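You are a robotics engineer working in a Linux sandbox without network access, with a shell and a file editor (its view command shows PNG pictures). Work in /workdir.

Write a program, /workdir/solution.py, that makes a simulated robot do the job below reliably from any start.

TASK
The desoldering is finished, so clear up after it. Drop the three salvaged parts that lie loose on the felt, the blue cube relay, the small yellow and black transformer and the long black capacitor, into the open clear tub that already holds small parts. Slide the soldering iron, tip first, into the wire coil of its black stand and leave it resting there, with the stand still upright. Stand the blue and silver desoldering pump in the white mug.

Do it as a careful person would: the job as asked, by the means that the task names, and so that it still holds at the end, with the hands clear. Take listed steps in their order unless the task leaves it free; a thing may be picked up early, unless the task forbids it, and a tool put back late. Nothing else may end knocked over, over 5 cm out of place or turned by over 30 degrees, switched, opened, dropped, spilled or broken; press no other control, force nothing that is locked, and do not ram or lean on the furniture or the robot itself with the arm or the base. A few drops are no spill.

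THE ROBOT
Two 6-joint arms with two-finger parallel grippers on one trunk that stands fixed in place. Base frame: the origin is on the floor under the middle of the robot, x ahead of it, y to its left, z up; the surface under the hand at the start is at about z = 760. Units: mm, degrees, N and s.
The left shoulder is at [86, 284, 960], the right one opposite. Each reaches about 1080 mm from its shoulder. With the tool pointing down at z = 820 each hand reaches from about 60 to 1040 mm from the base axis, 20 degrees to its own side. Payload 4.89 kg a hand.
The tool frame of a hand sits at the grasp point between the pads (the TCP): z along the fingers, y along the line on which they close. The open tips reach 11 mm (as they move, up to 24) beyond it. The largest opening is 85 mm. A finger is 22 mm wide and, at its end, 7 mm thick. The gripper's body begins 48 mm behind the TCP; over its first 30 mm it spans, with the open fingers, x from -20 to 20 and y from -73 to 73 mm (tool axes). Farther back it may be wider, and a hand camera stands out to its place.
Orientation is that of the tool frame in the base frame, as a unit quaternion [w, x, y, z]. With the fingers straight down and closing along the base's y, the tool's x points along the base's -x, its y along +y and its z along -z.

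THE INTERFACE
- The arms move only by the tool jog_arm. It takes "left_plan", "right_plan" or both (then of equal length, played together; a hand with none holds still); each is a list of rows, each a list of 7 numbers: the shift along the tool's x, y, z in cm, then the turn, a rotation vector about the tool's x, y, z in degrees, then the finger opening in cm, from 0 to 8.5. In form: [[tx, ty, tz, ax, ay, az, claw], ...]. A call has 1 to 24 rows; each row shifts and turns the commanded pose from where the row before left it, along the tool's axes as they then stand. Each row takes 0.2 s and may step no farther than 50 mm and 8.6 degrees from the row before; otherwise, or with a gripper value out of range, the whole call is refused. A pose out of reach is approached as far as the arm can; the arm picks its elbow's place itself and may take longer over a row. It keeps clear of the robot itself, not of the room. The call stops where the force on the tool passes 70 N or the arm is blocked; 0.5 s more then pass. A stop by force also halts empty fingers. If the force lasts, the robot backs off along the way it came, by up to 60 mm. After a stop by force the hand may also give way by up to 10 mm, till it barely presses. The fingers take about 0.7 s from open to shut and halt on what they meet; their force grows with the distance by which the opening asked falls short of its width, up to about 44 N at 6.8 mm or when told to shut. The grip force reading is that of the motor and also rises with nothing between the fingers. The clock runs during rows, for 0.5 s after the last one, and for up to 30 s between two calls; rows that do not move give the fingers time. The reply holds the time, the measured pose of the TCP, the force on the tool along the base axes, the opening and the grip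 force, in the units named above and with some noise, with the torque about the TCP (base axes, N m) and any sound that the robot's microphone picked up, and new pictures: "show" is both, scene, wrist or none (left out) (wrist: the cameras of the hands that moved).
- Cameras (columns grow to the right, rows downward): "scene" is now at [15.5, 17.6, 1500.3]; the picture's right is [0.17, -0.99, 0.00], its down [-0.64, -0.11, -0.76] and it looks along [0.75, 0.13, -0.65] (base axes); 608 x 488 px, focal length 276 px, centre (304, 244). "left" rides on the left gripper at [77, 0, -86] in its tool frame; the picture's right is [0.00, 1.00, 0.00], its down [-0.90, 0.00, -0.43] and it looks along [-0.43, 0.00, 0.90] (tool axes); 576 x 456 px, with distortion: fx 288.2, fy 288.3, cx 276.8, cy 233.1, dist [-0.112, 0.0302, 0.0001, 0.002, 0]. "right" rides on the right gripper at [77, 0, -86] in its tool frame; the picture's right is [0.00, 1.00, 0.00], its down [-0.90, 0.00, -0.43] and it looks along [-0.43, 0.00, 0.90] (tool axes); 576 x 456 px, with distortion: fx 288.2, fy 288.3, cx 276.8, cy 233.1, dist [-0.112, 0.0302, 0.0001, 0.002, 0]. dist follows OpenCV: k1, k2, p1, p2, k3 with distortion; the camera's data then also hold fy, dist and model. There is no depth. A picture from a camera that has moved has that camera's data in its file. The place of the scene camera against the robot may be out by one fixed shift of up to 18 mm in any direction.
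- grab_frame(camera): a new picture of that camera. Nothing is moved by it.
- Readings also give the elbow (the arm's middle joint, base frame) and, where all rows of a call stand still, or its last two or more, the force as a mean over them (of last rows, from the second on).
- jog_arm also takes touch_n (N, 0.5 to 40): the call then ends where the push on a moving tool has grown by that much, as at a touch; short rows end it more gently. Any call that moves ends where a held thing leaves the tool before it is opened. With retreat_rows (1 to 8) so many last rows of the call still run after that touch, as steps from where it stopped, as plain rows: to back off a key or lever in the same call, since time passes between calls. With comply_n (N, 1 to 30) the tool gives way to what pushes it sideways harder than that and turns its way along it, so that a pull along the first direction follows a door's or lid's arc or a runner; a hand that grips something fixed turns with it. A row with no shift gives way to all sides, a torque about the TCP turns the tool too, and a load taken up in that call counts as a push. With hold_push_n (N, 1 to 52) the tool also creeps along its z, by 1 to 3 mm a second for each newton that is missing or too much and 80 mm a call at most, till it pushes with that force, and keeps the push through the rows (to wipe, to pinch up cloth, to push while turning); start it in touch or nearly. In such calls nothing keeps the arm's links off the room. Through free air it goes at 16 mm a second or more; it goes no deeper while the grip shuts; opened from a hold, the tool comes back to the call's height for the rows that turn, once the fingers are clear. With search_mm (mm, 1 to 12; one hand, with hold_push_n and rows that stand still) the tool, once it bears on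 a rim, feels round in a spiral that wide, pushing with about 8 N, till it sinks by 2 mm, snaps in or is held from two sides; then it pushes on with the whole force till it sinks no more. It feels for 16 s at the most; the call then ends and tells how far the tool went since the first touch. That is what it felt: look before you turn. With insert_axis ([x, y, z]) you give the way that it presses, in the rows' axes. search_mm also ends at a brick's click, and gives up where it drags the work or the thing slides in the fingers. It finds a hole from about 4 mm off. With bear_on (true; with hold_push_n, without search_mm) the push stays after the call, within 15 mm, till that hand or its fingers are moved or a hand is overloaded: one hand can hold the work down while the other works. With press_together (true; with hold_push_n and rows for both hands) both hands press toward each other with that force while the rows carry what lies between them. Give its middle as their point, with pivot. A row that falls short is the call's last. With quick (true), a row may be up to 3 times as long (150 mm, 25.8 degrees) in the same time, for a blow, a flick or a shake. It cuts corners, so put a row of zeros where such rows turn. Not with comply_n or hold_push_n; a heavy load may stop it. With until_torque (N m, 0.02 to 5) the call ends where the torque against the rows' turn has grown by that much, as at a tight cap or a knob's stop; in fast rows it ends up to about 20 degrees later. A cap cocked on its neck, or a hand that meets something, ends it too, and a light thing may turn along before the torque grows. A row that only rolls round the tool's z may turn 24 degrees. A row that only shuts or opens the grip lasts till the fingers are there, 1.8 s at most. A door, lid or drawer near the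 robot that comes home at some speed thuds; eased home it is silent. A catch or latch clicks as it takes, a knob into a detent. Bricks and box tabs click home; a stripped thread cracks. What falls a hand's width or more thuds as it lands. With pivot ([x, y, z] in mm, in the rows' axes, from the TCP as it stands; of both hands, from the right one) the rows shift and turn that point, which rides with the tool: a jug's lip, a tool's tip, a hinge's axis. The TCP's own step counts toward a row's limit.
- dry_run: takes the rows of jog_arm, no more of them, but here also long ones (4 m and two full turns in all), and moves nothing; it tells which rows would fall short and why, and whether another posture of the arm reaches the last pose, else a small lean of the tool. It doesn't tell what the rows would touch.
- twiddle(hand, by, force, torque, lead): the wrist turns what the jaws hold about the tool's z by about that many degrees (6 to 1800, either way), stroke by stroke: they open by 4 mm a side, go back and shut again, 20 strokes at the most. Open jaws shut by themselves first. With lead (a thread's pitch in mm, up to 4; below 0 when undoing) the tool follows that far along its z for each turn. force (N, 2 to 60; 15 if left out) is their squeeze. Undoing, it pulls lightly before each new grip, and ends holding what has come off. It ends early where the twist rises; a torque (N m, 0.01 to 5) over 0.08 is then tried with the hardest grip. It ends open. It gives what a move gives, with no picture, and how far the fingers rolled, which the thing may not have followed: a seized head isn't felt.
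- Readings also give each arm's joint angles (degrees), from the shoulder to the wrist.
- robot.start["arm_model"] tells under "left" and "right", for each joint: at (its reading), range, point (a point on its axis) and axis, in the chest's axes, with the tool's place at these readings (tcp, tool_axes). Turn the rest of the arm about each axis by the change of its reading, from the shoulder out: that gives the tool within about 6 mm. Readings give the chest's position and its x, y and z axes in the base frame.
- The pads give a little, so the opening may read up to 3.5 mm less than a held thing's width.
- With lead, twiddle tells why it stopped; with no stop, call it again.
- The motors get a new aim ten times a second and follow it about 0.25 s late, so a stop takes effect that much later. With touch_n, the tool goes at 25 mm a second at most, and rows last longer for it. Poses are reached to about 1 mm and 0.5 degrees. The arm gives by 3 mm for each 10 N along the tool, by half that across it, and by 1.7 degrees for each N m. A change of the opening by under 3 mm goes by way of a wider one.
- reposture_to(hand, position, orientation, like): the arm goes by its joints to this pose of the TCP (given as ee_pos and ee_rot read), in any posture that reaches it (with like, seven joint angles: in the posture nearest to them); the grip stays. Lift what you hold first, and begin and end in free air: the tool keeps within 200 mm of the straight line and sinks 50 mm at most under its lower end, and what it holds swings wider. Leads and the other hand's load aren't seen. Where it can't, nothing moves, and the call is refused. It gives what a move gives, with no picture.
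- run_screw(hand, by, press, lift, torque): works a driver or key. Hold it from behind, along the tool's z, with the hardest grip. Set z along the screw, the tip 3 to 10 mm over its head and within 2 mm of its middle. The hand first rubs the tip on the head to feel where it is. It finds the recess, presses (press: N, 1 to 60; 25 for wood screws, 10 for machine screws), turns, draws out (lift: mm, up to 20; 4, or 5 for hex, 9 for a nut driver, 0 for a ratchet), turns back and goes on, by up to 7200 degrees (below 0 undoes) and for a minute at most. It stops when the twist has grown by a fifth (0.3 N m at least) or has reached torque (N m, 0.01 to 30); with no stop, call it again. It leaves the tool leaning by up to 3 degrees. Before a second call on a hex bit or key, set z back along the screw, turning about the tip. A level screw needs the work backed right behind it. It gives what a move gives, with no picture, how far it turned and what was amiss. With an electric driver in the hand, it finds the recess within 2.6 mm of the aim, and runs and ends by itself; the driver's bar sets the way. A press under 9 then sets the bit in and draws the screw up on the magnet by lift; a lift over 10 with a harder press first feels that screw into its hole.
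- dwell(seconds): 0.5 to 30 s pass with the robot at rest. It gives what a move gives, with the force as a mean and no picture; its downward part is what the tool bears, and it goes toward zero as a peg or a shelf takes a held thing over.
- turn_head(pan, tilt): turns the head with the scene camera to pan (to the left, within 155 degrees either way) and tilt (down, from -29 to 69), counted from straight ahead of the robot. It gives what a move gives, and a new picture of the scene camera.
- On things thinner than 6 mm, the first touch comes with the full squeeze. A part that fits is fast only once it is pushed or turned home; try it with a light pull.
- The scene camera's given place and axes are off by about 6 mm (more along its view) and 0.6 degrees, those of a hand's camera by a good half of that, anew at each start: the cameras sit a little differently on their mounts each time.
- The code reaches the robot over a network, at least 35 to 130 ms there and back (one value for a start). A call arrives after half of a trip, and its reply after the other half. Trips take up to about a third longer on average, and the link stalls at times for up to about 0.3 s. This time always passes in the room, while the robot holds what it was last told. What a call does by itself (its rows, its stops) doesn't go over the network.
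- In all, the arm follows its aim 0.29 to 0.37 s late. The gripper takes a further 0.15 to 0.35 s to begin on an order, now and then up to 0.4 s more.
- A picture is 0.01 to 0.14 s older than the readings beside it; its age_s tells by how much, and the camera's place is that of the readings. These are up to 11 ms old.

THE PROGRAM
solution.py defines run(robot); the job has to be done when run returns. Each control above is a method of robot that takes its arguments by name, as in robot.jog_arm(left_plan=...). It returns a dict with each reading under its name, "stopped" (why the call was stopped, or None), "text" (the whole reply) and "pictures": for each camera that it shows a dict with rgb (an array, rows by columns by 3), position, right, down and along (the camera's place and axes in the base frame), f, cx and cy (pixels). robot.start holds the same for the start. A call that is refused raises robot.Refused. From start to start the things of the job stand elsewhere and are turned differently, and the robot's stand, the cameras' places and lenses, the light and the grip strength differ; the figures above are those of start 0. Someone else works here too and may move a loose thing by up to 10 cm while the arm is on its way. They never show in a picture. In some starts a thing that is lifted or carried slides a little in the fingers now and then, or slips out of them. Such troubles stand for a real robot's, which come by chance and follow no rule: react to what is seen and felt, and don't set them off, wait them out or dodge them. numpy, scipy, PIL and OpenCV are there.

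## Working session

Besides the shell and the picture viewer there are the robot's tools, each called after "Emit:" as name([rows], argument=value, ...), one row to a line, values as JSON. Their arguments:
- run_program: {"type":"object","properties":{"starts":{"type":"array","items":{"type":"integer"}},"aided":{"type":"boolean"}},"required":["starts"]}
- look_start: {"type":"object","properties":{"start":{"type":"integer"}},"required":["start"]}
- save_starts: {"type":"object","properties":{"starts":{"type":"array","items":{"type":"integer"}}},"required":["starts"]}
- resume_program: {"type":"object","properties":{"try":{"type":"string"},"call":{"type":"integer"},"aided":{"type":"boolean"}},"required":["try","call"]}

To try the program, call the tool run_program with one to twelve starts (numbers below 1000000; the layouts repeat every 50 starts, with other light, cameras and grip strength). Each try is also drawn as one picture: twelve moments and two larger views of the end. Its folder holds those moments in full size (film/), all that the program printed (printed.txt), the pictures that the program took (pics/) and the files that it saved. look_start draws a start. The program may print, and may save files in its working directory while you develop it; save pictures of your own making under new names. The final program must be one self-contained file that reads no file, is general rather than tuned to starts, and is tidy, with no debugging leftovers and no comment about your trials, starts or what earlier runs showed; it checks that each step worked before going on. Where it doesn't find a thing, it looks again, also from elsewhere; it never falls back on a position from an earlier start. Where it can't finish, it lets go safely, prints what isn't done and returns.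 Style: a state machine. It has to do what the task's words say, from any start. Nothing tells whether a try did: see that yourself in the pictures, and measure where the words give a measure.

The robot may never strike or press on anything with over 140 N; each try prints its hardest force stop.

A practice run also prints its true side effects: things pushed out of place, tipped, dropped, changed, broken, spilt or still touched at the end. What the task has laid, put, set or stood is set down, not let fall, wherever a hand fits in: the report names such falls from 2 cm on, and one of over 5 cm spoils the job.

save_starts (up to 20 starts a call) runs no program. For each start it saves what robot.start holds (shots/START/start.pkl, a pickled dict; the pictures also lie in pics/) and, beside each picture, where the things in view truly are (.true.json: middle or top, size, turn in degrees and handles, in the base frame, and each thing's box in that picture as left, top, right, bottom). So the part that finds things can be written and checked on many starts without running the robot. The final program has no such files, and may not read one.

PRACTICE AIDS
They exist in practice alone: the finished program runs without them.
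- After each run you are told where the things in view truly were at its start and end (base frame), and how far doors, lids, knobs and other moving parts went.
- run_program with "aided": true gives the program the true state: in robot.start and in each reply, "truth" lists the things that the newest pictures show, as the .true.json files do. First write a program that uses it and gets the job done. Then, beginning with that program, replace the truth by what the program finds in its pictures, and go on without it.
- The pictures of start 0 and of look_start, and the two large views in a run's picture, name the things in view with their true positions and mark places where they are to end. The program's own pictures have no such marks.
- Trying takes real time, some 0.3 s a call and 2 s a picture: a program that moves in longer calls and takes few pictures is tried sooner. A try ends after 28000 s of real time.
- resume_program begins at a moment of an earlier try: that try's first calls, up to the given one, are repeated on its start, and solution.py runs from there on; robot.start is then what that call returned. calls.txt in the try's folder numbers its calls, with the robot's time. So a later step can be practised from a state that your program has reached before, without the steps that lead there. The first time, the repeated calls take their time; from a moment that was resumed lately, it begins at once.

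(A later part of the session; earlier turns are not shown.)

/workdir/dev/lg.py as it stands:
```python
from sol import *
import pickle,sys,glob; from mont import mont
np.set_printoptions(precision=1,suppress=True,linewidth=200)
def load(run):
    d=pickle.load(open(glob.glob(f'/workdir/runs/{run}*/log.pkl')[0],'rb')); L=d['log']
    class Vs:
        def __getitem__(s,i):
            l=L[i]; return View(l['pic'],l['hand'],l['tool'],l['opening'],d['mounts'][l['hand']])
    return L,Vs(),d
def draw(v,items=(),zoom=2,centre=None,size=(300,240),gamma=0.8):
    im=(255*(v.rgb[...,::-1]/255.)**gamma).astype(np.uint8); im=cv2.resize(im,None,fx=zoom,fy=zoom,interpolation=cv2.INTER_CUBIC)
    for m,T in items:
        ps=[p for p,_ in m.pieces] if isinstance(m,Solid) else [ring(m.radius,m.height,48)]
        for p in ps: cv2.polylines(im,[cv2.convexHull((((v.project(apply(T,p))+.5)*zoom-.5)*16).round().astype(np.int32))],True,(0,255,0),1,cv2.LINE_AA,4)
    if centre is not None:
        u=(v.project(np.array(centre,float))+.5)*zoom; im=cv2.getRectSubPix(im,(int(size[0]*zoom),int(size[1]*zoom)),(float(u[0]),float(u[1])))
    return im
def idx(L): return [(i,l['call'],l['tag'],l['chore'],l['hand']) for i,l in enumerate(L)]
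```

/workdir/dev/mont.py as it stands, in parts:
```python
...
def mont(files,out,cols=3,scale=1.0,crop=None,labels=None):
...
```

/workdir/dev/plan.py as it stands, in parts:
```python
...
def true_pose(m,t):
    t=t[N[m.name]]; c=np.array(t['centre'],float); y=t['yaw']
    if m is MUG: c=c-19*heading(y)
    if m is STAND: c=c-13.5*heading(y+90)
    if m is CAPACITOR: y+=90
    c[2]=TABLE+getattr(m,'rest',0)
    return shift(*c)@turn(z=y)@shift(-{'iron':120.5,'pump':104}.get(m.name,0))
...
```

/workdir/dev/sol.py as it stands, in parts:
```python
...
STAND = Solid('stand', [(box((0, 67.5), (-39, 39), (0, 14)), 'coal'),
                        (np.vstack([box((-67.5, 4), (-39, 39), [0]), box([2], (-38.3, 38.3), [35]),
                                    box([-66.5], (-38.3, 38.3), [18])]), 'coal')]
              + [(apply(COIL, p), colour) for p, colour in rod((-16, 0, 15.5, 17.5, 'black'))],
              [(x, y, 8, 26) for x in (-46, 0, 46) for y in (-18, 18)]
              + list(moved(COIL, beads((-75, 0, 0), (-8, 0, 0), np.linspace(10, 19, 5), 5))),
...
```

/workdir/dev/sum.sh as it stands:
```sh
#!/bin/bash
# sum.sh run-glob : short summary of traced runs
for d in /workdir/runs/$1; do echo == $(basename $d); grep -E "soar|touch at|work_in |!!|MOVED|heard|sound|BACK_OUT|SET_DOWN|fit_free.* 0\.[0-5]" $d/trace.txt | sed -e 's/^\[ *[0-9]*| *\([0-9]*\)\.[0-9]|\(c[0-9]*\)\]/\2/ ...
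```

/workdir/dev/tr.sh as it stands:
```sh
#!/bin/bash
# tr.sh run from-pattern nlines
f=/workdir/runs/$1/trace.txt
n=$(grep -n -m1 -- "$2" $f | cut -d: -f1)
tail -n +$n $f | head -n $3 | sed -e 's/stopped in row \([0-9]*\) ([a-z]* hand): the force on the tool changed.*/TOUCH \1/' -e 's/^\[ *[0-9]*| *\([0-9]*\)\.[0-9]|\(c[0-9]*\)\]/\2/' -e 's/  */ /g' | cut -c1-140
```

Emit:
run_program(starts=[151,120,101,60], aided=true)

```text
start 151: the program ran to its end; ended at 534 s after 236 calls; force stops 0; side effects: none; picture: runs/044_start151/film.png
truly, at the start (base frame, mm): small yellow transformer middle [780.0, -80.0, 768.0], turned 90.0 degrees; clear parts tub middle [657.0, -217.0, 788.0], turned 163.0 degrees; blue relay middle [770.0, 71.0, 767.0], turned 178.0 degrees; long black capacitor middle [880.0, -70.0, 766.0], turned 90.0 degrees; soldering iron middle [912.0, 220.0, 771.0], turned -69.0 degrees; iron stand coil top [654.0, 127.0, 803.0], turned 63.0 degrees; blue desoldering pump middle [821.0, 23.0, 773.0], turned -170.0 degrees; mug middle [564.0, -34.0, 807.0], turned -5.0 degrees; soldering iron stand middle [651.0, 142.0, 818.0], turned 63.0 degrees; brass wool middle [635.0, 300.0, 781.0], slid to -0.0 (shut 0.0, open 14.0); brass wool tip cleaner middle [635.0, 300.0, 775.0], turned 90.0 degrees; lid middle [515.0, -180.0, 812.0], turned 90.0 degrees; black flux brush middle [469.0, 272.0, 764.0], turned 93.0 degrees; solder wire reel middle [548.0, 413.0, 774.0], turned 70.0 degrees; tweezers leg middle [498.0, 136.0, 764.0], turned to -0.0 degrees (shut 0.0, open 5.0); steel tweezers middle [492.0, 145.0, 764.0], turned 90.0 degrees
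truly, at the end (base frame, mm): small yellow transformer middle [647.0, -199.0, 774.0], turned -65.0 degrees; clear parts tub middle [657.0, -217.0, 788.0], turned 163.0 degrees; blue relay middle [667.0, -216.0, 771.0], turned 46.0 degrees; long black capacitor middle [644.0, -235.0, 777.0], turned 137.0 degrees; soldering iron middle [591.0, 164.0, 895.0], turned 149.0 degrees; iron stand coil top [657.0, 127.0, 803.0], turned 62.0 degrees; blue desoldering pump middle [525.0, -44.0, 856.0], turned -150.0 degrees; mug middle [564.0, -34.0, 807.0], turned -5.0 degrees; soldering iron stand middle [654.0, 142.0, 818.0], turned 62.0 degrees; lid middle [270.0, -695.0, 970.0], turned 120.0 degrees; soldering iron cord middle [616.0, 415.0, 843.0]; blue box capacitor middle [367.0, 352.0, 770.0], turned 90.0 degrees; black relay middle [362.0, 327.0, 771.0], turned 90.0 degrees; yellow box capacitor middle [328.0, 340.0, 770.0], turned 90.0 degrees; yellow taped choke middle [334.0, 310.0, 770.0], turned 90.0 degrees; sponge middle [510.0, -400.0, 776.0]
truly, parts that move: brass wool slides from 0 (shut) to 14 (open) mm: -0 at the start, -0 to -0 on the way, -0 at the end; tweezers leg turns from 0 (shut) to 5 (open) degrees: -0 at the start, -0 to -0 on the way, -0 at the end; desoldering pump plunger slides from 0 (shut) to 48 (open) mm: 45 at the start, 45 to 45 on the way, 45 at the end; soldering iron heat dial turns from 0 (shut) to 250 (open) degrees: 150 at the start, 150 to 150 on the way, 150 at the end; desoldering pump release button slides from 0 (shut) to 3 (open) mm: -0 at the start, -0 to -0 on the way, -0 at the end

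start 120: the program ran to its end; ended at 564 s after 237 calls; force stops 0; side effects: none; picture: runs/044_start120/film.png
truly, at the start (base frame, mm): small yellow transformer middle [780.0, -80.0, 768.0], turned 90.0 degrees; clear parts tub middle [675.0, -160.0, 788.0], turned -135.0 degrees; blue relay middle [661.0, -253.0, 767.0], turned -54.0 degrees; long black capacitor middle [880.0, -70.0, 766.0], turned 90.0 degrees; soldering iron middle [865.0, 192.0, 771.0], turned -30.0 degrees; iron stand coil top [654.0, 127.0, 803.0], turned 63.0 degrees; blue desoldering pump middle [821.0, 29.0, 770.0], turned 179.0 degrees; mug middle [519.0, -15.0, 807.0], turned -155.0 degrees; soldering iron stand middle [651.0, 142.0, 818.0], turned 63.0 degrees; lid middle [515.0, -180.0, 812.0], turned 90.0 degrees; lidded spare tub middle [515.0, -180.0, 787.0], turned 90.0 degrees; pale yellow disc capacitor middle [663.0, -178.0, 776.0], turned -116.0 degrees; brass wool middle [635.0, 300.0, 781.0], slid to -0.0 (shut 0.0, open 14.0); dark grey inductor middle [662.0, -177.0, 769.0], turned -135.0 degrees; tweezers leg middle [498.0, 136.0, 764.0], turned to -0.0 degrees (shut 0.0, open 5.0); black speaker cabinet middle [739.0, -427.0, 945.0], turned 90.0 degrees
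truly, at the end (base frame, mm): small yellow transformer middle [667.0, -146.0, 773.0], turned 107.0 degrees; clear parts tub middle [675.0, -160.0, 788.0], turned -135.0 degrees; blue relay middle [696.0, -160.0, 783.0], turned -134.0 degrees; long black capacitor middle [669.0, -170.0, 784.0], turned 157.0 degrees; soldering iron middle [585.0, 155.0, 900.0], turned 155.0 degrees; iron stand coil top [656.0, 125.0, 803.0], turned 70.0 degrees; blue desoldering pump middle [529.0, 16.0, 856.0], turned 108.0 degrees; mug middle [519.0, -15.0, 807.0], turned -155.0 degrees; soldering iron stand middle [651.0, 140.0, 818.0], turned 70.0 degrees; soldering iron cord middle [516.0, 410.0, 830.0]; lid middle [270.0, -695.0, 970.0], turned 120.0 degrees; blue box capacitor middle [367.0, 352.0, 770.0], turned 90.0 degrees; black relay middle [362.0, 327.0, 771.0], turned 90.0 degrees; yellow box capacitor middle [328.0, 340.0, 770.0], turned 90.0 degrees; yellow taped choke middle [334.0, 310.0, 770.0], turned 90.0 degrees; sponge middle [510.0, -400.0, 776.0]
truly, parts that move: brass wool slides from 0 (shut) to 14 (open) mm: -0 at the start, -0 to -0 on the way, -0 at the end; tweezers leg turns from 0 (shut) to 5 (open) degrees: -0 at the start, -0 to -0 on the way, -0 at the end; desoldering pump plunger slides from 0 (shut) to 48 (open) mm: 45 at the start, 45 to 45 on the way, 45 at the end; soldering iron heat dial turns from 0 (shut) to 250 (open) degrees: 150 at the start, 150 to 150 on the way, 150 at the end; desoldering pump release button slides from 0 (shut) to 3 (open) mm: -0 at the start, -0 to -0 on the way, -0 at the end

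start 101: the program ran to its end; ended at 548 s after 235 calls; force stops 0; side effects: none; picture: runs/044_start101/film.png
truly, at the start (base frame, mm): small yellow transformer middle [780.0, -80.0, 768.0], turned 90.0 degrees; clear parts tub middle [657.0, -217.0, 788.0], turned 163.0 degrees; blue relay middle [770.0, 71.0, 767.0], turned 178.0 degrees; long black capacitor middle [880.0, -70.0, 766.0], turned 90.0 degrees; soldering iron middle [912.0, 220.0, 771.0], turned -69.0 degrees; iron stand coil top [654.0, 127.0, 803.0], turned 63.0 degrees; blue desoldering pump middle [821.0, 23.0, 773.0], turned -170.0 degrees; mug middle [564.0, -34.0, 807.0], turned -5.0 degrees; soldering iron stand middle [651.0, 142.0, 818.0], turned 63.0 degrees; lid middle [515.0, -180.0, 812.0], turned 90.0 degrees; lidded spare tub middle [515.0, -180.0, 787.0], turned 90.0 degrees; black speaker cabinet middle [739.0, -427.0, 945.0], turned 90.0 degrees; pale yellow disc capacitor middle [635.0, -215.0, 776.0], turned -177.0 degrees; sponge middle [510.0, -400.0, 776.0]; dark grey inductor middle [635.0, -214.0, 769.0], turned 163.0 degrees; red film capacitor middle [633.0, -198.0, 767.0], turned -127.0 degrees
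truly, at the end (base frame, mm): small yellow transformer middle [647.0, -202.0, 775.0], turned -73.0 degrees; clear parts tub middle [657.0, -217.0, 788.0], turned 163.0 degrees; blue relay middle [669.0, -217.0, 771.0], turned 48.0 degrees; long black capacitor middle [643.0, -234.0, 777.0], turned 123.0 degrees; soldering iron middle [588.0, 162.0, 895.0], turned 150.0 degrees; iron stand coil top [655.0, 126.0, 803.0], turned 63.0 degrees; blue desoldering pump middle [524.0, -42.0, 856.0], turned -154.0 degrees; mug middle [564.0, -34.0, 807.0], turned -5.0 degrees; soldering iron stand middle [651.0, 141.0, 818.0], turned 63.0 degrees; lid middle [270.0, -695.0, 970.0], turned 120.0 degrees; soldering iron cord middle [614.0, 426.0, 863.0]; black relay middle [362.0, 327.0, 771.0], turned 90.0 degrees; sponge middle [510.0, -400.0, 776.0]; green power supply board middle [350.0, 300.0, 769.0], turned 90.0 degrees; cross screwdriver middle [480.0, 510.0, 775.0], turned 92.0 degrees; black speaker cabinet middle [739.0, -427.0, 945.0], turned 90.0 degrees
truly, parts that move: brass wool slides from 0 (shut) to 14 (open) mm: -0 at the start, -0 to -0 on the way, -0 at the end; desoldering pump plunger slides from 0 (shut) to 48 (open) mm: 45 at the start, 45 to 45 on the way, 45 at the end; soldering iron heat dial turns from 0 (shut) to 250 (open) degrees: 150 at the start, 150 to 150 on the way, 150 at the end; desoldering pump release button slides from 0 (shut) to 3 (open) mm: -0 at the start, -0 to -0 on the way, -0 at the end; tweezers leg turns from 0 (shut) to 5 (open) degrees: -0 at the start, -0 to -0 on the way, -0 at the end

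start 60: the program ran to its end; ended at 484 s after 208 calls; force stops 0; side effects: none; picture: runs/044_start60/film.png
truly, at the start (base frame, mm): small yellow transformer middle [620.0, 180.0, 768.0], turned -90.0 degrees; clear parts tub middle [729.0, 291.0, 788.0], turned 163.0 degrees; blue relay middle [589.0, 19.0, 767.0], turned -157.0 degrees; long black capacitor middle [520.0, 170.0, 766.0], turned -90.0 degrees; soldering iron middle [666.0, -298.0, 771.0], turned -171.0 degrees; iron stand coil top [746.0, -27.0, 803.0], turned -117.0 degrees; blue desoldering pump middle [579.0, 71.0, 770.0], turned -1.0 degrees; mug middle [900.0, 76.0, 807.0], turned 3.0 degrees; soldering iron stand middle [749.0, -42.0, 818.0], turned -117.0 degrees; black speaker cabinet middle [661.0, 527.0, 945.0], turned -90.0 degrees; soldering iron heat dial middle [609.0, -307.0, 781.0], turned to 150.0 degrees (shut 0.0, open 250.0); rosin lump middle [618.0, 300.0, 764.0], turned -90.0 degrees; brass wool middle [765.0, -200.0, 781.0], slid to -0.0 (shut 0.0, open 14.0); pale yellow disc capacitor middle [707.0, 292.0, 776.0], turned -177.0 degrees; brass wool tip cleaner middle [765.0, -200.0, 775.0], turned -90.0 degrees; red film capacitor middle [705.0, 310.0, 767.0], turned -127.0 degrees
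truly, at the end (base frame, mm): small yellow transformer middle [735.0, 319.0, 777.0], turned -22.0 degrees; clear parts tub middle [727.0, 290.0, 788.0], turned 164.0 degrees; blue relay middle [733.0, 303.0, 771.0], turned -30.0 degrees; long black capacitor middle [728.0, 287.0, 784.0], turned -8.0 degrees; soldering iron middle [813.0, -62.0, 894.0], turned -29.0 degrees; iron stand coil top [746.0, -27.0, 803.0], turned -117.0 degrees; blue desoldering pump middle [894.0, 96.0, 856.0], turned 52.0 degrees; mug middle [900.0, 76.0, 807.0], turned 3.0 degrees; soldering iron stand middle [749.0, -42.0, 818.0], turned -117.0 degrees; black speaker cabinet middle [661.0, 527.0, 945.0], turned -90.0 degrees; penlight battery middle [500.0, -470.0, 767.0], turned -90.0 degrees
truly, parts that move: soldering iron heat dial turns from 0 (shut) to 250 (open) degrees: 150 at the start, 150 to 150 on the way, 150 at the end; brass wool slides from 0 (shut) to 14 (open) mm: -0 at the start, -0 to -0 on the way, -0 at the end; desoldering pump release button slides from 0 (shut) to 3 (open) mm: -0 at the start, -0 to -0 on the way, -0 at the end; desoldering pump plunger slides from 0 (shut) to 48 (open) mm: 45 at the start, 45 to 45 on the way, 45 at the end; tweezers leg turns from 0 (shut) to 5 (open) degrees: -0 at the start, -0 to -0 on the way, -0 at the end; left bench drawer slides from 0 (shut) to 320 (open) mm: 92 at the start, 92 to 92 on the way, 92 at the end
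```

```bash
cd /workdir && dev/sum.sh '044*'; dev/tr.sh 044_start120 "ALIGN iron" 32
```

```text
== 044_start101
c130 SET_DOWN pump
c155 soar [ 794.8 213.4 1202.3] from [916.5 211.6 895.3]
c158 soar [ 537.1 204.4 1139.6] from [537.5 207. 993.2]
c173 touch at [65.7 -1.3 1.5]
c186 work_in release 66 66 66 66 67 68 71 74 76 78 81 82 82 uv [-0.9 -0.5] 
c196 soar [ 640. 211.4 1159.6] from [639.1 213.2 918.3]
== 044_start120
c133 soar [ 811.1 184.9 1198.6] from [873.5 187. 897.9]
c136 soar [ 534.9 205.3 1138.9] from [534.9 204.9 991.8]
c149 touch at [67.9 1. -1.3]
c178 work_in release 68 68 68 69 69 69 69 70 70 70 70 70 69 69 69 70 70 71 74 76 79 79 79 80 80 80 79 81 81 uv [3.7 1.4] 
c187 soar [ 630. 216.3 1159.3] from [628.8 215. 912.3]
== 044_start151
c131 SET_DOWN pump
c156 soar [ 796.2 212.2 1200.9] from [915.5 212.5 896. ]
c160 soar [ 534.2 204.3 1140.4] from [534.8 204. 992.2]
c174 touch at [67.3 -0.5 0.6]
c189 work_in release 67 68 68 68 68 68 68 69 72 74 78 79 82 84 84 uv [-1.1 2.5] 
c198 soar [ 643.1 213.4 1160.9] from [642.2 213.6 917. ]
== 044_start60
c131 soar [ 656.8 -299.8 897.5] from [ 656.8 -299.8 897.5]
c134 soar [ 807.5 -79.4 1140.4] from [867.6 -81.3 998.1]
c147 touch at [68.5 0.8 0.1]
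c155 work_in release 69 70 74 77 79 83 84 84 uv [-0. 0.4] 
c161 soar [ 801. -25.1 1160.2] from [800. -24.3 965.9]
c138 ALIGN iron
c141 gaze right True [ 51.6 -130.1 218.5]
c143 measure_hold tip [130.7 0. 3.2] axis [5.7] err [ 1.4 0.6 -0.3 -0.9] tilt 76
c143 track stand 0.85 err [-1. 1.4 0.1] tilt 0
c143 LOWER iron
c144 jog left [572.8 185.1 937.8] F [-0.7 -0.2 0.2] w 18.2 
c146 measure_hold tip [131.2 0. 2.2] axis [6.4] err [ 0.7 -0.2 -1.8 -0.5] tilt 76
c146 track stand 0.74 err [-0.3 -0.1 2.3] tilt 0
c148 jog left [577. 178.8 930.9] F [-1. -0.3 0. ] w 18.2 
c149 jog left [583.1 175.1 919.5] F [ 0.1 -0.2 0.8] w 18.2 TOUCH 14
c149 touch at [67.9 1. -1.3]
c149 WORK_IN iron
c163 jog left [581.8 173. 918.1] F [0.6 0.8 4.1] w 18.2 
c178 work_in release 68 68 68 69 69 69 69 70 70 70 70 70 69 69 69 70 70 71 74 76 79 79 79 80 80 80 79 81 81 uv [3.7 1.4] 
c178 RELEASE iron
c180 VERIFY iron
c187 soar [ 630. 216.3 1159.3] from [628.8 215. 912.3]
c187 track stand 0.42 err [0. 1.7 0.1] tilt 0
c187 find stand 0.42 [663.9 137.2 70.1] err [0.2 1.8 0.1] tilt 0
c187 resting False
c190 gaze left True [ 42.2 26.5 402.4]
c191 track stand 0.82 err [-0.6 -0.5 0. ] tilt 0
c191 fit_free iron 0.85 moved [11.7 4. ] elev 45 err [ 1.9 -2.5 -5.3 2.5] tilt 76
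c191 resting True
c191 OVERLOOK pump
c191 best_grip right [737.5 30.9 788.5] yaw -1 pitch 30 roll 0
c196 gaze right True [-16.1 -32.8 327. ]
c197 find mug 0.64 [537. -7. 0.] err [ 0.8 -0. 0. ] tilt 0
c197 track stand 0.84 err [-1.7 0.3 -0.6] tilt 0
c197 find tub 0.56 [ 676. -160. 0.] err [1. 0. 0.] tilt 0
c197 APPROACH pump
c197 best_grip right [737.5 30.9 788.5] yaw -1 pitch 30 roll 0
```

```bash
cd /workdir/dev && cat > t32.py <<'E'
from lg import *
from plan import true_pose
ims=[];lab=[]
for r in sys.argv[1:]:
    L,V,d=load(r); T={}
    for i,l in enumerate(L):
        for t in l['truth'] or []: T[t['name']]=t
        if l['tag']=='lower' and l['chore']=='iron':
            v=V[i]; S=true_pose(STAND,T)
            ims.append(cv2.resize(draw(v,[(STAND,S)],zoom=1),None,fx=.75,fy=.75,interpolation=cv2.INTER_AREA)); lab.append(r[-7:]+f' c{l["call"]}')
mont(ims[:6],'../view/a.png',3,labels=lab)
E
python t32.py 044_start120 044_start151 044_start60
```

```text
(no output)
```

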